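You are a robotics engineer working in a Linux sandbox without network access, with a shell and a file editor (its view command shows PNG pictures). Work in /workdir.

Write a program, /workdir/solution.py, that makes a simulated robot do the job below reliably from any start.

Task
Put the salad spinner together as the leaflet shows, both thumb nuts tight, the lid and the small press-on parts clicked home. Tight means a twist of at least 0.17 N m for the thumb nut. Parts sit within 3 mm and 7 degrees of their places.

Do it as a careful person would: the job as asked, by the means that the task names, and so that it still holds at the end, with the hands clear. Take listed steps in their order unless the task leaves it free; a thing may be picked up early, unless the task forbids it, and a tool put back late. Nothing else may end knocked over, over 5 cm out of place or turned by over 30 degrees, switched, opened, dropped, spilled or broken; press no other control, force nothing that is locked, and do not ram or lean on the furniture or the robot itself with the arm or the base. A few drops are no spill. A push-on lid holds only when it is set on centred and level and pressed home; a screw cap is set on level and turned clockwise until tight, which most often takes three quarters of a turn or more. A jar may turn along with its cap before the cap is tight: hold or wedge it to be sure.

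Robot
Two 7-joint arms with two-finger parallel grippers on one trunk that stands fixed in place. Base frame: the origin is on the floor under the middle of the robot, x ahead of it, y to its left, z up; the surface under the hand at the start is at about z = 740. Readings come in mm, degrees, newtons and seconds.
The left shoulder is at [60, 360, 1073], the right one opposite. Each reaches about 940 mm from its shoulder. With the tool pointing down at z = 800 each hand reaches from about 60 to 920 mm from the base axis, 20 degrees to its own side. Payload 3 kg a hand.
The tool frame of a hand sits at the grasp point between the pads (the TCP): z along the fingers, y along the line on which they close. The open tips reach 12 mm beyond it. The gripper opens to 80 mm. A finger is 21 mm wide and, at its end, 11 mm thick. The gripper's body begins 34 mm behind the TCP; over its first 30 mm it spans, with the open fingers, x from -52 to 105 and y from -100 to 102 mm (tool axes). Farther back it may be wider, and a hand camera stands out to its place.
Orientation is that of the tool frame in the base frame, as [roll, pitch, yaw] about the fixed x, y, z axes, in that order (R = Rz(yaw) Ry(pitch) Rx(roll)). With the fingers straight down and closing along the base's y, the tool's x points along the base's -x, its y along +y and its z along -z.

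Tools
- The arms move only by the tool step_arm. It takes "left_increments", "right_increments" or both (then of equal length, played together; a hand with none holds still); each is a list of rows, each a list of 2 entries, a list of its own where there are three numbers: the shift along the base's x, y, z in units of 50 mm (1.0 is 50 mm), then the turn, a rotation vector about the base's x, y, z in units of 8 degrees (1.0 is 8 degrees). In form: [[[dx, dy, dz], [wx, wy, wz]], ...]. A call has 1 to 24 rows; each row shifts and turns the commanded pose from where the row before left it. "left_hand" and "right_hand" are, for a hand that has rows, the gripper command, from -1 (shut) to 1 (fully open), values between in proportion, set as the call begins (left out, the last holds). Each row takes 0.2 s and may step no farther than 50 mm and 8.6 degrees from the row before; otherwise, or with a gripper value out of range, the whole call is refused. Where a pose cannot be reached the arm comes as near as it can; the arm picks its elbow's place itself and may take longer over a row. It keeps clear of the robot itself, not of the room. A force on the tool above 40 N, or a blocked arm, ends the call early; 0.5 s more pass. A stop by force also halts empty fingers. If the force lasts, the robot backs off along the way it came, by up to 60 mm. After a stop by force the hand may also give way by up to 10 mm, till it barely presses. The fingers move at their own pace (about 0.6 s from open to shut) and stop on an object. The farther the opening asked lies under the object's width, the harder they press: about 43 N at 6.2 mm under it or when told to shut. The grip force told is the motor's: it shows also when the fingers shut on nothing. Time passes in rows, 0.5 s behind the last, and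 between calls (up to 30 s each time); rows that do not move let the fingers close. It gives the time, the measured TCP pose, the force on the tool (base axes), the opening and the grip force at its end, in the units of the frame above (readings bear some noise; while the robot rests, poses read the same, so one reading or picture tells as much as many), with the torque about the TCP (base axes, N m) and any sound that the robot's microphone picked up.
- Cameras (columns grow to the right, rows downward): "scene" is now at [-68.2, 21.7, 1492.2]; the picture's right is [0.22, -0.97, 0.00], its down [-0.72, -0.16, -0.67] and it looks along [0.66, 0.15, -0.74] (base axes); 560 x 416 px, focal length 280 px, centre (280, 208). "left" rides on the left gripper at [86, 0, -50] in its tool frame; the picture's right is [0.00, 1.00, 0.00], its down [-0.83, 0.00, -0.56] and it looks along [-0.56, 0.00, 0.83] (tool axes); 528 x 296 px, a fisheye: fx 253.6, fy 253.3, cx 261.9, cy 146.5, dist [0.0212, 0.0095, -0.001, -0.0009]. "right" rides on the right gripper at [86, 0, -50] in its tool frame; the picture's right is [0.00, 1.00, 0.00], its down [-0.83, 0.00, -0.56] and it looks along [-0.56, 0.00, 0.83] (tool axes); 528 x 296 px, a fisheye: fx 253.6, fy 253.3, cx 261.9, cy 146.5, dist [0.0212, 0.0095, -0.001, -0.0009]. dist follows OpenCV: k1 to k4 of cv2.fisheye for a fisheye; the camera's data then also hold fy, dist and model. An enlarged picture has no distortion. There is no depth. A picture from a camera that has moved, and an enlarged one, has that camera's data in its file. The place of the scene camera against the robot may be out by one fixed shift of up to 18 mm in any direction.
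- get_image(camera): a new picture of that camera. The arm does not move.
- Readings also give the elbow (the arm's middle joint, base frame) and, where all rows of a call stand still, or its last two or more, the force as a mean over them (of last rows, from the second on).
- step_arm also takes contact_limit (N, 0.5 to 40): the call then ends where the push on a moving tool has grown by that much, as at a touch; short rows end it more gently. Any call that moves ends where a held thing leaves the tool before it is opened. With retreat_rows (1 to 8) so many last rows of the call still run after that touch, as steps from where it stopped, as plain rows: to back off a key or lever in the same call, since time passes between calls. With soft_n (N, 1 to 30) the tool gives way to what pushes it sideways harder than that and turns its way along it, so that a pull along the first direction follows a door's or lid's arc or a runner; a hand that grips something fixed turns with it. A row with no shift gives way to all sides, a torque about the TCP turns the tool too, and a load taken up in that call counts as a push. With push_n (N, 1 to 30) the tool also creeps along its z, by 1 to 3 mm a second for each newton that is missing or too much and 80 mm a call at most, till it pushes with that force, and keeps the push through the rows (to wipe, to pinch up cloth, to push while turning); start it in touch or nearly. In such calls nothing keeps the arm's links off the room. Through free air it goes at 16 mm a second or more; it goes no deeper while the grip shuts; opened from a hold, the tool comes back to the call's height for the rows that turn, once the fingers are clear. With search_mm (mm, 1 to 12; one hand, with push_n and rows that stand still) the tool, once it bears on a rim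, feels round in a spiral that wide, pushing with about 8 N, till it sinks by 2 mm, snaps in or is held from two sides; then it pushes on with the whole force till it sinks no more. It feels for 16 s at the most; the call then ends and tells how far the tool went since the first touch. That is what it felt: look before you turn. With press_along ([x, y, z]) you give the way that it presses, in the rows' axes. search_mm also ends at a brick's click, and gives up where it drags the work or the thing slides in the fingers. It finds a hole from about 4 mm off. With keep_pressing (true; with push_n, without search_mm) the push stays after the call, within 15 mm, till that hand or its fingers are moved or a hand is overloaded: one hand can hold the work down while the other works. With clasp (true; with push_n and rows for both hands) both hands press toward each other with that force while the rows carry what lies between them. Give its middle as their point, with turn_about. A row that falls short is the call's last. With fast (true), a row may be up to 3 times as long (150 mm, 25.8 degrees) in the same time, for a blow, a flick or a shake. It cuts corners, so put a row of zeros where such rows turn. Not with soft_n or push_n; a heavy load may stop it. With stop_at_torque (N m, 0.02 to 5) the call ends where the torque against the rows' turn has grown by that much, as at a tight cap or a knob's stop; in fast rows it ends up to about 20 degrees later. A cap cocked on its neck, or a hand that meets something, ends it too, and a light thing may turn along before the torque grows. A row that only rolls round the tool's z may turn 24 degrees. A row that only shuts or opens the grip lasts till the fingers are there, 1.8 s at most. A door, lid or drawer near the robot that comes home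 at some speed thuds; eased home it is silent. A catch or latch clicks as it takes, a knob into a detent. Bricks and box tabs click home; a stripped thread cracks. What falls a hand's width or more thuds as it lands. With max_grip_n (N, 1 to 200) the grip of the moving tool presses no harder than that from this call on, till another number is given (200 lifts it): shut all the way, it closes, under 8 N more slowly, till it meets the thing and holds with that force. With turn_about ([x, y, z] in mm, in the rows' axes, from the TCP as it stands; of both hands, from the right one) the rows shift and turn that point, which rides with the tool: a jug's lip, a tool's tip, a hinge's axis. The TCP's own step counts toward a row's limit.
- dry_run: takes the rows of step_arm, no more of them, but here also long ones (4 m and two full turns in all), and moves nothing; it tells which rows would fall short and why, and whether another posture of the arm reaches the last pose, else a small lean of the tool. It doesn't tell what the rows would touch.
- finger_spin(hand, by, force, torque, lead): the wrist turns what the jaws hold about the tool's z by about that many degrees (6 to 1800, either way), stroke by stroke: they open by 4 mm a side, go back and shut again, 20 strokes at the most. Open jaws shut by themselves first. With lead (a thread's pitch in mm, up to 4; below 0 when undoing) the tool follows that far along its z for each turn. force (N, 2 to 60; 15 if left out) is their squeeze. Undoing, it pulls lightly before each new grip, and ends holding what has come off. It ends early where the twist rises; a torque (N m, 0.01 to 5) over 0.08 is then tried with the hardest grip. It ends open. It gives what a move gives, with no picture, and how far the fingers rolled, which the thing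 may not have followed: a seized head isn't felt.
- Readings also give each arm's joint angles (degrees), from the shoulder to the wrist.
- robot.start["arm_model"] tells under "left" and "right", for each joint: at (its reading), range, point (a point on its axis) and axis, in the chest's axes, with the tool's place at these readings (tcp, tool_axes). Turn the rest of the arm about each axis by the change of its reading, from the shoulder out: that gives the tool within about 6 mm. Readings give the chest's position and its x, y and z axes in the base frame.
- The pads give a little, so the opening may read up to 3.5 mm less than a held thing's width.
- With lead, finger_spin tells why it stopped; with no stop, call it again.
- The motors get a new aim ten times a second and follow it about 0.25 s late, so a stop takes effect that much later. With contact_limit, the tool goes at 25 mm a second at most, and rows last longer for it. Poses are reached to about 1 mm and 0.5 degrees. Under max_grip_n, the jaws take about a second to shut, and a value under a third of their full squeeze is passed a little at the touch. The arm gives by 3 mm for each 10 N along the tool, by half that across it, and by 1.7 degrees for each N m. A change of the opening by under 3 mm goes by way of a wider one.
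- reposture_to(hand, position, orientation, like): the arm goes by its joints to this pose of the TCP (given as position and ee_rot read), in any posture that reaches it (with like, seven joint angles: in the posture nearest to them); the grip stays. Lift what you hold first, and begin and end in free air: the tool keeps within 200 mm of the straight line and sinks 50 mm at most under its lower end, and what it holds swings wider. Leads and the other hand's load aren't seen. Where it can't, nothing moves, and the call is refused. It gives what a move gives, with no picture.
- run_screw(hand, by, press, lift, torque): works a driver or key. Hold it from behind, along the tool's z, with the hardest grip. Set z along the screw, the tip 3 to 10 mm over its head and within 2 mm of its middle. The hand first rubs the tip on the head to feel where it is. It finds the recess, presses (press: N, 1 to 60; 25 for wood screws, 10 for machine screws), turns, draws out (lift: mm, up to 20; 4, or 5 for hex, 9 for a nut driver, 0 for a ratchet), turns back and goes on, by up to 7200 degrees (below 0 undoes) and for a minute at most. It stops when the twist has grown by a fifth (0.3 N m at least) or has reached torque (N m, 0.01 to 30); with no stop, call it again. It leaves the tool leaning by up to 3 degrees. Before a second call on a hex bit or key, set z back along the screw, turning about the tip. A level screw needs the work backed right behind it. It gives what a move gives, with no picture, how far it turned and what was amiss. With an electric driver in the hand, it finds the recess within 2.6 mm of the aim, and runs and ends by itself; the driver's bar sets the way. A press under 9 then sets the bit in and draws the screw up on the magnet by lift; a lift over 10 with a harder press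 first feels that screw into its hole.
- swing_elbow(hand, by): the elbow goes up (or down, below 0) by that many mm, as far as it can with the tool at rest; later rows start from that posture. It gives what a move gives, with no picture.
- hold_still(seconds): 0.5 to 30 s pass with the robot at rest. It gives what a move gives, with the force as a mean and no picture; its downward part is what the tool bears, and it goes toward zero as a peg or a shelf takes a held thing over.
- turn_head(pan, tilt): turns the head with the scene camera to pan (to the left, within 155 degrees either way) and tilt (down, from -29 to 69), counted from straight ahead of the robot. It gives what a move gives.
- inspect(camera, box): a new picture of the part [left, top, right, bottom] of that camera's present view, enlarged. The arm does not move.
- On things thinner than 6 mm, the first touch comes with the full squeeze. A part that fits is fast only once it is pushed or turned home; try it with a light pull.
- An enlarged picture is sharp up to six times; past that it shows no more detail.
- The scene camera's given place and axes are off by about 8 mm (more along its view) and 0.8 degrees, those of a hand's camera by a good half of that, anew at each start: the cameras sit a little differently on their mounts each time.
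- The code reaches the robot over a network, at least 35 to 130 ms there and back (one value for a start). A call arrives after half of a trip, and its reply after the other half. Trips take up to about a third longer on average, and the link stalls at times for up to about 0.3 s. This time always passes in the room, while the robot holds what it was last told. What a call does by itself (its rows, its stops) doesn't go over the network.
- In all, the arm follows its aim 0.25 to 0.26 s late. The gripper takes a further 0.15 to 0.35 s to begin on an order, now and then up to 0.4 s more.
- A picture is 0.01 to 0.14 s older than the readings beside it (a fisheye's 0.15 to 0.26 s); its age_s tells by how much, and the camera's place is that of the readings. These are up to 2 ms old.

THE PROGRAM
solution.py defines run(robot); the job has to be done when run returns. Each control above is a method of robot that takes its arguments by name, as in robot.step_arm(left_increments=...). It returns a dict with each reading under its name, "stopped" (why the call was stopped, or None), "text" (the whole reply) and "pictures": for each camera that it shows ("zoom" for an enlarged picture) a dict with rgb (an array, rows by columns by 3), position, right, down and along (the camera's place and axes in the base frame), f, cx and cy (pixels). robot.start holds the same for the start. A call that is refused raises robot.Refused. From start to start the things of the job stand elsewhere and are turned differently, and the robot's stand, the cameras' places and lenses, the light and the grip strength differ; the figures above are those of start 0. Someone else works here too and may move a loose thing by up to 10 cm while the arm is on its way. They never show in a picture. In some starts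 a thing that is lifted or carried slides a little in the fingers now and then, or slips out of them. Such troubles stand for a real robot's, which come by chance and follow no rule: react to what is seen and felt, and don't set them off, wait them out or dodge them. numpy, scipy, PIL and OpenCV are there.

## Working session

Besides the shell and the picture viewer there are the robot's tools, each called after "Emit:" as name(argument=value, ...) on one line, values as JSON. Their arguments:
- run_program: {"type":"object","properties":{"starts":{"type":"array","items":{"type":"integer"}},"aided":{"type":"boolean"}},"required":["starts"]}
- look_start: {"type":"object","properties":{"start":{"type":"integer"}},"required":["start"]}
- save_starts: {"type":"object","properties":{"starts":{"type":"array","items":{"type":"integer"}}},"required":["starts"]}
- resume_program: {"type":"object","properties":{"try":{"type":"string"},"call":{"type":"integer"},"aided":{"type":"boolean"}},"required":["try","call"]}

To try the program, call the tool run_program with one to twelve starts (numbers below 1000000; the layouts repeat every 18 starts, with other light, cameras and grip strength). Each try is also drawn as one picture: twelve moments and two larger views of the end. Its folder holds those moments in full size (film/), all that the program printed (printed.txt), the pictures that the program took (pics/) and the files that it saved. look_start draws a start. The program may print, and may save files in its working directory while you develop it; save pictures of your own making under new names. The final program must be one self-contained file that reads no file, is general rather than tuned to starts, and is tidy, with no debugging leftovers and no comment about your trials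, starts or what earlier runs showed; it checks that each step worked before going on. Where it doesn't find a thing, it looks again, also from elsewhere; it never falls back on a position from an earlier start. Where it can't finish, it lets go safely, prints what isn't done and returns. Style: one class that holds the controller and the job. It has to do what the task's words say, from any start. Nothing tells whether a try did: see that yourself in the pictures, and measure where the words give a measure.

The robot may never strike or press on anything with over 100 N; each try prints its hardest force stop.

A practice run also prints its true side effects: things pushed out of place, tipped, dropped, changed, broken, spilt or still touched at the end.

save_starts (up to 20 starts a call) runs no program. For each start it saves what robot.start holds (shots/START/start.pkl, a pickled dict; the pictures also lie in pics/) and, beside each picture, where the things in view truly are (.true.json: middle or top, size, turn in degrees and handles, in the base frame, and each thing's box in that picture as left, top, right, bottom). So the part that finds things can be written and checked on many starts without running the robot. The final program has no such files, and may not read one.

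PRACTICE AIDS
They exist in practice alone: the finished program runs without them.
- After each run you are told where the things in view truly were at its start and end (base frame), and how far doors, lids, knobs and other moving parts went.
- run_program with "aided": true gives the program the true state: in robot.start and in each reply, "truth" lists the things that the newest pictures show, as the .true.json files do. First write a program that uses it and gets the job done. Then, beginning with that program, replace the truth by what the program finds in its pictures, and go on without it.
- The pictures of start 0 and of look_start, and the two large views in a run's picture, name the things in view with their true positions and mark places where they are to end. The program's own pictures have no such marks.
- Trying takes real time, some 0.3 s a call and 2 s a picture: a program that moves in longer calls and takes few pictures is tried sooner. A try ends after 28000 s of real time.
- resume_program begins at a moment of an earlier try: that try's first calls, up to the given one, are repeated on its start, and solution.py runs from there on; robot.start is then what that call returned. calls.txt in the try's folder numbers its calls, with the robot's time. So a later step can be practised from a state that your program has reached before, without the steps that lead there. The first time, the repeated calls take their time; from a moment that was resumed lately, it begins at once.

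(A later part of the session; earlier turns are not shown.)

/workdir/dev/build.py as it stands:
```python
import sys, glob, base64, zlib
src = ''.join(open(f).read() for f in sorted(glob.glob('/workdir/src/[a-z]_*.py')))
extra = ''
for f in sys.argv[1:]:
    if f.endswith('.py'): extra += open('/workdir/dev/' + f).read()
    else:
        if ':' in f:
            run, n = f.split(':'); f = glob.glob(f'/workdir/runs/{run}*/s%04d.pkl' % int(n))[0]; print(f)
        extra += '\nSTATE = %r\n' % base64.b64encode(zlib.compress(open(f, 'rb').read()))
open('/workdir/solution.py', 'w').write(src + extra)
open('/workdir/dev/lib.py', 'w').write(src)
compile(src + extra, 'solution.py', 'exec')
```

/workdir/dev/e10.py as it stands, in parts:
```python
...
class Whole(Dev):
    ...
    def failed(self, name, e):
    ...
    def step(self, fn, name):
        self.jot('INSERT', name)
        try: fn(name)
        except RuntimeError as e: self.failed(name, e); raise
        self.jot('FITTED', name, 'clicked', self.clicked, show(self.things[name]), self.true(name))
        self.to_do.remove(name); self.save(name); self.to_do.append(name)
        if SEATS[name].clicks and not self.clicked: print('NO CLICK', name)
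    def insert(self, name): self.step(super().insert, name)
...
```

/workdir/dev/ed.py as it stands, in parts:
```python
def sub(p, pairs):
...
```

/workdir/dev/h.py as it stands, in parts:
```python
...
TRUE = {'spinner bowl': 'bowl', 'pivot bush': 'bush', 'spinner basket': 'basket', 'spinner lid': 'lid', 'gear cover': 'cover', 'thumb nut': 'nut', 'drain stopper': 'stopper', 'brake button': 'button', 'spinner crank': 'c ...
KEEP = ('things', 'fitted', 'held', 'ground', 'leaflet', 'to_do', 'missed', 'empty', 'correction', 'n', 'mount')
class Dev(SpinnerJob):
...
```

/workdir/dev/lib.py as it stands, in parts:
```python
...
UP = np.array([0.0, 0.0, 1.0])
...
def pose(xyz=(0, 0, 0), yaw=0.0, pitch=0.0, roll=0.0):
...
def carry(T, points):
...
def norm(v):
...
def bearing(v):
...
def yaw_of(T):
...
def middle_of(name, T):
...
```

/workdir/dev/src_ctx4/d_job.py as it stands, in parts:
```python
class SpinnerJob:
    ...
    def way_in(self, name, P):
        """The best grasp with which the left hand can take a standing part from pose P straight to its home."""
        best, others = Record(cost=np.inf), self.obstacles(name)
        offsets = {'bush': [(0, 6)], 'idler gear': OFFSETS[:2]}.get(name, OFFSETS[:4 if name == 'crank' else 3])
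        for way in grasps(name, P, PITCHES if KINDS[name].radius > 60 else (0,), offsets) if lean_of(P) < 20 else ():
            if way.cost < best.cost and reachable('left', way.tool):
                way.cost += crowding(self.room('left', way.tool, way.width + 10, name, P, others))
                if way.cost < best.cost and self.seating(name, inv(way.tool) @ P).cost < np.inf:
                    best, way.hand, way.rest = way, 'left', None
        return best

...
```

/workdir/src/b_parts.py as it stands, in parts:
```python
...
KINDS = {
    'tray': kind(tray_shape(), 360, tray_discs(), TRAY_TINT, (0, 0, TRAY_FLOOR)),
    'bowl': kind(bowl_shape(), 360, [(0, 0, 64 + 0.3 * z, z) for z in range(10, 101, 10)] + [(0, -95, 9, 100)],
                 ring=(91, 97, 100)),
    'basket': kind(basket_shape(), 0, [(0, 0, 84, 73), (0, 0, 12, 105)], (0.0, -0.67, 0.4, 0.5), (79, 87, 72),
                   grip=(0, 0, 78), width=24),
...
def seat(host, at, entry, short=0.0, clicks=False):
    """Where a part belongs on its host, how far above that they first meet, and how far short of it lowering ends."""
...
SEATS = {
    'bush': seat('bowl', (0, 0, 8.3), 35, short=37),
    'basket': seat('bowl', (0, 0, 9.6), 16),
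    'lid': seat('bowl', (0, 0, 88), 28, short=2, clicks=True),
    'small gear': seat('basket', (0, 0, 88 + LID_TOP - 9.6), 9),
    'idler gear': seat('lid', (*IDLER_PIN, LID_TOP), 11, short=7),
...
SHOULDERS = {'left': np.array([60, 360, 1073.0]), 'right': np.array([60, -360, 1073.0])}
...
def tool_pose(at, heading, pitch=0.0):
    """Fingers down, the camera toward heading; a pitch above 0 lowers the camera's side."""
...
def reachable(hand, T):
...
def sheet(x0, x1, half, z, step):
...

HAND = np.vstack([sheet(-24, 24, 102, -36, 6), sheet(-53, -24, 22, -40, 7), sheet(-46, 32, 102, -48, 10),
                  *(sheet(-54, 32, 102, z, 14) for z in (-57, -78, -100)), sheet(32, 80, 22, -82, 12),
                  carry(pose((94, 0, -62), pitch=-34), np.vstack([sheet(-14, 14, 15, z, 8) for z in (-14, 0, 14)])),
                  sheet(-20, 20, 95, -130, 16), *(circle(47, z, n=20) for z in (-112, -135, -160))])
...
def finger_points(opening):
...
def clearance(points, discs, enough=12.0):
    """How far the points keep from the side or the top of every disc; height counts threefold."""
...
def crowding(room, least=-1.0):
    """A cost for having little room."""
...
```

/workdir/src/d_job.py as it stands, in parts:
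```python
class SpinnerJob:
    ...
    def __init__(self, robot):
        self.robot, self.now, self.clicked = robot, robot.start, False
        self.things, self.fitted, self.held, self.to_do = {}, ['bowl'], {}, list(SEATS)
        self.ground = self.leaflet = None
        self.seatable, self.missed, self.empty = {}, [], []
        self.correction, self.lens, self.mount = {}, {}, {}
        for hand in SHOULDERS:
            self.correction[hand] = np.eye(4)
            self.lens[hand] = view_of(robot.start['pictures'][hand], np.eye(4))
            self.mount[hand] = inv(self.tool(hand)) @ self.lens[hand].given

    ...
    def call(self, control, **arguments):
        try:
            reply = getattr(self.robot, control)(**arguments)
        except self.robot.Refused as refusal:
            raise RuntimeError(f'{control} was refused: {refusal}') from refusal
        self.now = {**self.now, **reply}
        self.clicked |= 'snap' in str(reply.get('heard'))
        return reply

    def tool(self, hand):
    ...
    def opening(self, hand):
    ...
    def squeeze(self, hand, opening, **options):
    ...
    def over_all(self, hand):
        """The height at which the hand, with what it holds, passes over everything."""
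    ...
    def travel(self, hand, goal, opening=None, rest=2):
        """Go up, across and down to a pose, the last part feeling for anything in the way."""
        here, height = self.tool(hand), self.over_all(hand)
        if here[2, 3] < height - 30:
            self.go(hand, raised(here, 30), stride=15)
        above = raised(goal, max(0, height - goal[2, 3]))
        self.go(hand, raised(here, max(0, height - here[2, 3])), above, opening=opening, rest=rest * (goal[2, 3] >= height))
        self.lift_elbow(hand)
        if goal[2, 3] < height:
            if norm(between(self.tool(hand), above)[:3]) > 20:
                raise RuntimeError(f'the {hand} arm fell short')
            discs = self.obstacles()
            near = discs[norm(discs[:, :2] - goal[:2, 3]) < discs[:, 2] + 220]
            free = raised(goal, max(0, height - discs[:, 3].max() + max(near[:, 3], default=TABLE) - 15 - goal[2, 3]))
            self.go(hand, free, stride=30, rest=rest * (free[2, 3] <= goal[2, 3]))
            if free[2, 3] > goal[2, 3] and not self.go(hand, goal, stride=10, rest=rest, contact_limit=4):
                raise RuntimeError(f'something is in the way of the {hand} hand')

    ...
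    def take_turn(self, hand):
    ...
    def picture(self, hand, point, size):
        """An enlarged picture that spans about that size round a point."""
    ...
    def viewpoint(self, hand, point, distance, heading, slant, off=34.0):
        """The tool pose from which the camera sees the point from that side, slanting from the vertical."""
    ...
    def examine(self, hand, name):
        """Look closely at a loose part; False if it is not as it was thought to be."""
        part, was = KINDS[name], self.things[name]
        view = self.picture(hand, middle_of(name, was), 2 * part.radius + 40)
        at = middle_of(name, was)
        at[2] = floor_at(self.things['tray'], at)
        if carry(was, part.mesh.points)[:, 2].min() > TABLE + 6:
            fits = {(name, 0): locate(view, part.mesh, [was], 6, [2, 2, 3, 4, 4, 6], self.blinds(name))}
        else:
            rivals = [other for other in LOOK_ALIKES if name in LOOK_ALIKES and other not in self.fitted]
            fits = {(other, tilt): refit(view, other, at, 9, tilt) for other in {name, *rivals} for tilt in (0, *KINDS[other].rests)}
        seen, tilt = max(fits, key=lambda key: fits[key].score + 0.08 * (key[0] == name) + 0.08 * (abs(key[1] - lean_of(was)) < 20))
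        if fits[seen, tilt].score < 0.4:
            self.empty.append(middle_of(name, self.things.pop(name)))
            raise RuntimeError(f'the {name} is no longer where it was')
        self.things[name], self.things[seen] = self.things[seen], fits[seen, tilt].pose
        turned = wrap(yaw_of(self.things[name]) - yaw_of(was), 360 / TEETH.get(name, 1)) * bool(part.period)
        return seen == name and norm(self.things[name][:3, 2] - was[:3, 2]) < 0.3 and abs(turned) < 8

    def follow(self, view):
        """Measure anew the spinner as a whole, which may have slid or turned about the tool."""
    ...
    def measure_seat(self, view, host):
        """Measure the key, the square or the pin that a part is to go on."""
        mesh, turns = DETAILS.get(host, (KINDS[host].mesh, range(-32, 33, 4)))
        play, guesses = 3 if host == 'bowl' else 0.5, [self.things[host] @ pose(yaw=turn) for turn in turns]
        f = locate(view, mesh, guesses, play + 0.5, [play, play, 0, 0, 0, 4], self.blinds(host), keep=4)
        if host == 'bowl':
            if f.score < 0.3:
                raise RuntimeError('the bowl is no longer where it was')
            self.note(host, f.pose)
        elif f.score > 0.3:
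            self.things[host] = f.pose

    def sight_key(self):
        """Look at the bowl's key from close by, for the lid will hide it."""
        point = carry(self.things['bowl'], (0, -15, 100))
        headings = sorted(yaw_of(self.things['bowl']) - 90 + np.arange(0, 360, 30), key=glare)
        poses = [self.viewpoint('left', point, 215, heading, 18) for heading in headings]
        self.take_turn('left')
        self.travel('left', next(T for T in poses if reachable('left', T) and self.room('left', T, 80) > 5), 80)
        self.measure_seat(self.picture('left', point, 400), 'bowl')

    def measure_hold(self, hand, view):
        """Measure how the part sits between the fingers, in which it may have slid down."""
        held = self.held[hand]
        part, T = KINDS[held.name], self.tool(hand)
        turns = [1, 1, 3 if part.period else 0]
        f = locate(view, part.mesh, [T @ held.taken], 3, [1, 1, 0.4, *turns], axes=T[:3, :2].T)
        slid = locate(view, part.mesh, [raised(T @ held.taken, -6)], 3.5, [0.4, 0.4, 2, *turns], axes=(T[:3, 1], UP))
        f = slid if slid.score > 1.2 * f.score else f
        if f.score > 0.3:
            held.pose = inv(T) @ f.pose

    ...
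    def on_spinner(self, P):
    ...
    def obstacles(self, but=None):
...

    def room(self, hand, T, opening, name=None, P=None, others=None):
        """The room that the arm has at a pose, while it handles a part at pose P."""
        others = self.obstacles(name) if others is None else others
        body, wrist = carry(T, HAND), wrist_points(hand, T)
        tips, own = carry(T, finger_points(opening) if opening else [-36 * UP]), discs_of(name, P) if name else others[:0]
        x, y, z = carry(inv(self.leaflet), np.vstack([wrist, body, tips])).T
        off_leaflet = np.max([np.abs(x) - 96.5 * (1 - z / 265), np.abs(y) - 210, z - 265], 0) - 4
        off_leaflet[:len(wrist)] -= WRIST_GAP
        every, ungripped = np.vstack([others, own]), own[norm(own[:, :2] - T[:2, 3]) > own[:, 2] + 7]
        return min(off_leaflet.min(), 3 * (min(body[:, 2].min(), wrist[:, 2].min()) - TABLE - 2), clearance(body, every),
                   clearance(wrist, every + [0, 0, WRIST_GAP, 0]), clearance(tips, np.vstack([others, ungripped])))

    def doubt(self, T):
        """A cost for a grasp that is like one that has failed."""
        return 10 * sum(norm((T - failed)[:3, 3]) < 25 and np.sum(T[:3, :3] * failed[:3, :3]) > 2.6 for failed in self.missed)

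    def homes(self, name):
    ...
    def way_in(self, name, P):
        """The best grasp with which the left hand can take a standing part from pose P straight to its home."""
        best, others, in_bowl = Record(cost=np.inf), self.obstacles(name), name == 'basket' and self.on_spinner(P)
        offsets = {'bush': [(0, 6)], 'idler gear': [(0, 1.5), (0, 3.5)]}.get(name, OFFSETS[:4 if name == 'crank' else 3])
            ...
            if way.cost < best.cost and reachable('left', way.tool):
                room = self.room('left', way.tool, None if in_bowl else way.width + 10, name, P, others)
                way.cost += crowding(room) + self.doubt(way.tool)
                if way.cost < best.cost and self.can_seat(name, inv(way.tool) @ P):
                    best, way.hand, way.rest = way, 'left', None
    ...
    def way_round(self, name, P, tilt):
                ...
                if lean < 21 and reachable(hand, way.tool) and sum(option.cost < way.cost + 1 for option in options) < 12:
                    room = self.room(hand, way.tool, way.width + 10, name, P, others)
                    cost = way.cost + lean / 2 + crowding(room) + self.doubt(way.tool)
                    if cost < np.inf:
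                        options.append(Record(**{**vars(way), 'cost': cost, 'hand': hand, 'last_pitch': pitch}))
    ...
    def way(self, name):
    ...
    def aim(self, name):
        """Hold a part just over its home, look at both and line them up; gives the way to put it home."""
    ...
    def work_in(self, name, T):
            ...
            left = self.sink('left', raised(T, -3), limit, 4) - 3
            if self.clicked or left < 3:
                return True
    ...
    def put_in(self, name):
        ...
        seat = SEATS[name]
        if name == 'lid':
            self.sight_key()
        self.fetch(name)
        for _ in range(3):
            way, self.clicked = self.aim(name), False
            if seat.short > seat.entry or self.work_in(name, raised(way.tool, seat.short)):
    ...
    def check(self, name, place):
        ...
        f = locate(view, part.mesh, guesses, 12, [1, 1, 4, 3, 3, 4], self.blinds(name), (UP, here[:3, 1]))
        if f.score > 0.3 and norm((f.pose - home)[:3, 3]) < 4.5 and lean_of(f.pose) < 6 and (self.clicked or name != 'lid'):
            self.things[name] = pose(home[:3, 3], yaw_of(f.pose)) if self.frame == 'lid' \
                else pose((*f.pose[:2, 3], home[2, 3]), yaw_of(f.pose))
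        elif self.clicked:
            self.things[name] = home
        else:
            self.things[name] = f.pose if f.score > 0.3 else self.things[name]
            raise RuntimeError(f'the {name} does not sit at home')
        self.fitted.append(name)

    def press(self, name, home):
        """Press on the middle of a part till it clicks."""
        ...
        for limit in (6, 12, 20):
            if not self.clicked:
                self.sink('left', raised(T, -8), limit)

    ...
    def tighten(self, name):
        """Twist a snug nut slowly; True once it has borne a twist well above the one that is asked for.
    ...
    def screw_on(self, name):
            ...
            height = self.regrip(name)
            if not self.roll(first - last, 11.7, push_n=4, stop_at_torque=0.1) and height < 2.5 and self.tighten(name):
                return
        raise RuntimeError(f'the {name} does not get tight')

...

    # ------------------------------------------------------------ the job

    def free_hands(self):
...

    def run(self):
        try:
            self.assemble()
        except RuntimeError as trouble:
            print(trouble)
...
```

```bash
cd /workdir; cp -r src src_043; cat > /tmp/e1.py <<'EOF'
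import sys; sys.path.insert(0, '/workdir/dev')
from ed import sub
sub('b_parts.py', [
(("HAND = np.vstack([sheet(-24", "                  carry(pose((94, 0, -62)"),
 """HAND = np.vstack([sheet(-29, 29, 102, -34, 6), sheet(-34, 34, 102, -41, 8), sheet(-40, 40, 80, -47, 10),
                  sheet(-53, -24, 22, -42, 7), sheet(-47, 47, 60, -55, 12), sheet(-54, 47, 70, -70, 14),
                  sheet(-45, 45, 102, -70, 14), sheet(-54, 47, 102, -100, 14), sheet(32, 80, 22, -82, 12),
"""),
])
sub('d_job.py', [
("self.robot, self.now, self.clicked = robot, robot.start, False", "self.robot, self.now, self.clicks = robot, robot.start, 0"),
("""        self.clicked |= 'snap' in str(reply.get('heard'))
        return reply
""", """        self.clicks += str(reply.get('heard')).count('snap') - str(reply.get('heard')).count('pop')
        return reply

    def clicked(self, name):
        \"\"\"Whether a part has clicked; clicks counts those heard beyond the fitted parts', less the pops.\"\"\"
        return SEATS[name].clicks and self.clicks > 0
"""),
("""        here, height = self.tool(hand), self.over_all(hand)
""", """        if hand not in self.held and self.opening(hand) > 5 and self.now[hand + '_finger_force'] > 5:
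            self.squeeze(hand, self.opening(hand) + 10)
        here, height = self.tool(hand), self.over_all(hand)
"""),
("2 * part.radius + 40)", "2 * part.radius + 90)"),
("if fits[seen, tilt].score < 0.4:", "if fits[seen, tilt].score < 0.33:"),
("""        elif f.score > 0.3:
            self.things[host] = f.pose
""", """        elif f.score > 0.3 and f.seen > 150:
            self.things[host] = f.pose
"""),
(("    def sight_key(self):", "    def measure_hold"), '''    def sight_seat(self, host):
        """Look from close by at the bowl's key or the large gear's square, for the held part will hide it."""
        point, size = (carry(self.things[host], (0, -15, 100)), 400) if host == 'bowl' else (middle_of(host, self.things[host]), 300)
        headings = sorted(yaw_of(self.things['bowl']) - 90 + np.arange(0, 360, 30), key=glare)
        poses = [self.viewpoint('left', point, 215, heading, 18) for heading in headings]
        self.take_turn('left')
        self.travel('left', max(poses, key=lambda T: reachable('left', T) and self.room('left', T, 80) > 5), 80)
        view = self.picture('left', point, size)
        if host != 'bowl':
            self.follow(view)
        self.measure_seat(view, host)

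'''),
("""    def room(self, hand, T, opening, name=None, P=None, others=None):""", """    def room(self, hand, T, opening, name=None, P=None, others=None):"""),
("""    def doubt(self, T):
        \"\"\"A cost for a grasp that is like one that has failed.\"\"\"
        return 10 * sum(norm((T - failed)[:3, 3]) < 25 and np.sum(T[:3, :3] * failed[:3, :3]) > 2.6 for failed in self.missed)
""", """    def risk(self, hand, way, name, P, others):
        \"\"\"A cost for a grasp that has little room, with the fingers open or shut, or that is like one that has failed.\"\"\"
        T, in_bowl = way.tool, name == 'basket' and self.on_spinner(P)
        room = self.room(hand, T, None if in_bowl else way.width + 10, name, P, others)
        room = room if in_bowl else min(room, clearance(carry(T, finger_points(way.width)), others))
        failures = sum(norm((T - failed)[:3, 3]) < 25 and np.sum(T[:3, :3] * failed[:3, :3]) > 2.6 for failed in self.missed)
        return crowding(room) + 10 * failures
"""),
("best, others, in_bowl = Record(cost=np.inf), self.obstacles(name), name == 'basket' and self.on_spinner(P)", "best, others = Record(cost=np.inf), self.obstacles(name)"),
("""                room = self.room('left', way.tool, None if in_bowl else way.width + 10, name, P, others)
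                way.cost += crowding(room) + self.doubt(way.tool)
""", """                way.cost += self.risk('left', way, name, P, others)
"""),
("""                    room = self.room(hand, way.tool, way.width + 10, name, P, others)
                    cost = way.cost + lean / 2 + crowding(room) + self.doubt(way.tool)
""", """                    cost = way.cost + lean / 2 + self.risk(hand, way, name, P, others)
"""),
("if self.clicked or left < 3:", "if self.clicked(name) or left < 3:"),
("""        if name == 'lid':
            self.sight_key()
""", """        if name in ('lid', 'crank'):
            self.sight_seat(seat.host)
"""),
("way, self.clicked = self.aim(name), False", "way, self.clicks = self.aim(name), min(self.clicks, 0)"),
("(self.clicked or name != 'lid'):", "(self.clicked(name) or name != 'lid'):"),
("        elif self.clicked:\n", "        elif self.clicked(name):\n"),
("""            raise RuntimeError(f'the {name} does not sit at home')
        self.fitted.append(name)
""", """            raise RuntimeError(f'the {name} does not sit at home')
        self.fitted.append(name)
        self.clicks -= SEATS[name].clicks
"""),
("            if not self.clicked:\n", "            if not self.clicked(name):\n"),
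("""self.tighten(name):
                return
""", """self.tighten(name):
                return self.squeeze('left', KINDS[name].width + 11)
"""),
("if SEATS[name].clicks and not self.clicked:", "if SEATS[name].clicks and not self.clicked(name):"),
("""    # ------------------------------------------------------------ the job
""", '''    def press_again(self):
        """Where a catch has popped or was not heard, press the parts once more; the button presses the lid too."""
        for name in ('button', 'stopper', 'cap', 'grip'):
            if self.clicks < 0:
                at = middle_of(name, self.things[name])
                self.travel('left', tool_pose(at + 70 * UP, bearing(at - SHOULDERS['left']) + 45), 80)
                self.follow(self.picture('left', at, 400))
                self.press(name, self.things[name])

    # ------------------------------------------------------------ the job
'''),
("""            else:
                return

    def run(self):""", """            else:
                return
        self.press_again()

    def run(self):"""),
])
EOF
python /tmp/e1.py && sed -i "s/'clicked', self.clicked,/'clicks', self.clicks,/; s/if SEATS\[name\].clicks and not self.clicked: print('NO CLICK', name)/if self.clicks: print('CLICKS', self.clicks, name)/" dev/e10.py && sed -i "s/'n', 'mount')/'n', 'mount', 'clicks')/" dev/h.py && python dev/build.py h.py e10.py && grep -n "clicked\|clicks" src/d_job.py | head -30; cd dev; export OMP_NUM_THREADS=1 OPENBLAS_NUM_THREADS=1; timeout 500 python t13.py 0
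```

```text
11:        self.robot, self.now, self.clicks = robot, robot.start, 0
29:        self.clicks += str(reply.get('heard')).count('snap') - str(reply.get('heard')).count('pop')
32:    def clicked(self, name):
33:        """Whether a part has clicked; clicks counts those heard beyond the fitted parts', less the pops."""
34:        return SEATS[name].clicks and self.clicks > 0
600:            if self.clicked(name) or left < 3:
617:            way, self.clicks = self.aim(name), min(self.clicks, 0)
634:        if f.score > 0.3 and norm((f.pose - home)[:3, 3]) < 4.5 and lean_of(f.pose) < 6 and (self.clicked(name) or name != 'lid'):
637:        elif self.clicked(name):
643:        self.clicks -= SEATS[name].clicks
646:        """Press on the middle of a part till it clicks."""
654:            if not self.clicked(name):
714:        """Put a part on its seat and, if it is one that clicks, press it home."""
717:        if SEATS[name].clicks and not self.clicked(name):
724:            if self.clicks < 0:
0 small gear:r0 idler gear:r0 cover=>16(1) button:r-8 grip:l-40L grip:r30L(11) 5s
1 bush=>0(6) basket=>-24(2) idler gear:r24 large gear:r0 cover=>24(2) nut 1:r-32 button:r0 SHOVE95/95[1s] crank:l-24 cap:l-32 grip:r0 10s
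2 basket=>-8(1) small gear:r0 idler gear:l-8(9) cover:r16 cover=>-24(3) nut 2:r0 stopper:r0 crank:r0 cap=>0(6) 3s
3 basket=>-8(1) small gear:r0 idler gear:l-16 large gear:r0 cover:r0 cover=>-32(6) nut 1:r0 button:r0 stopper:r0 cap:r0 grip:r0 4s
4 basket=>-8(1) idler gear:r0 cover=>-16(1) nut 1:l-32 stopper:r0 5s
5 bush:l16 basket=>-8(1) idler gear:l16(19)[14s] nut 1:r0 nut 2:l24 stopper:r0 crank=>0(7) 22s
6 basket=>-8(1) lid=>24(6) small gear:l24 large gear:r0 cover=>8(1) nut 1:r-24 SHOVE95/95[6s] crank:l-40 11s
7 bush:l16 basket=>-24(2) small gear:r24 idler gear:l-24 cover=>-24(3) nut 1:r0 nut 2:r0 crank:l-8(8) grip:r0 11s
8 bush:l30[4s] basket=>-8(1) small gear:r0 idler gear:r0 cover=>30(4) nut 2:r0 stopper:r0L stopper:r16L crank:l-16 cap:r0 grip:r16 9s
9 bush:r8 basket=>-16(1) small gear:r0 cover=>8(1) nut 1:l24 stopper:r16 grip:l-40 7s
10 bush:l-32 idler gear:l-24 cover=>-16(1) nut 2:l24 stopper:r0 crank:r-32 cap:r0 grip:r0 10s
11 large gear:r-16 cover=>8(1) button:r0 stopper:r0 grip:r0 3s
12 bush:r0 basket=>-8(1) idler gear:l-8 large gear:r0 cover=>16(2) nut 2:l-24 button:r0 crank=>0(8) grip:r0 6s
13 bush=>0(6) nut 1:l16 nut 2:r8 stopper:r16 7s
14 SHOVE95/95[2s] basket=>-8(1) SHOVE95/95[2s] cover=>30(4) nut 1:r0 crank:r0 cap:r-32 grip:r-32 9s
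15 basket=>30(3) small gear:l30(11)[8s] cover=>24(2) nut 1:r0 stopper:l-48 SHOVE95/95[9s] crank:l-16 grip:l-16 23s
16 bush:l-32 idler gear:r0 cover=>8(1) nut 1:l16 nut 2:r16 cap:r0 grip:r0 7s
17 basket=>-24(2) grip:r0 2s
```

```bash
cd /workdir; python - <<'EOF'
import sys; sys.path.insert(0, '/workdir/dev')
from ed import sub
sub('d_job.py', [
("""                self.press(name, self.things[name])

    # ------------------------------------------------------------ the job""", """                self.press(name, self.things[name])
        if self.clicks < 0:
            self.to_do.append('a click that was not heard')

    # ------------------------------------------------------------ the job"""),
])
EOF
python dev/build.py h.py e10.py; cd dev; export OMP_NUM_THREADS=1 OPENBLAS_NUM_THREADS=1; timeout 280 python t13.py 1 | grep -n "FAIL" | cut -c1-300; timeout 280 python t13.py 2 | grep -o "^[0-9]* \|FAIL[^]]*\] [0-9]*s" | tr '\n' ' '
```

```text
0  1  2  3  4  5  6  7  8  9  10  11  12  13  14  FAIL bush [849. 118. 740. -35.   0.   0.] 9s 15  FAIL basket [ 939.  562.  740. -172.    0.    0.] 5s 16  17  
```

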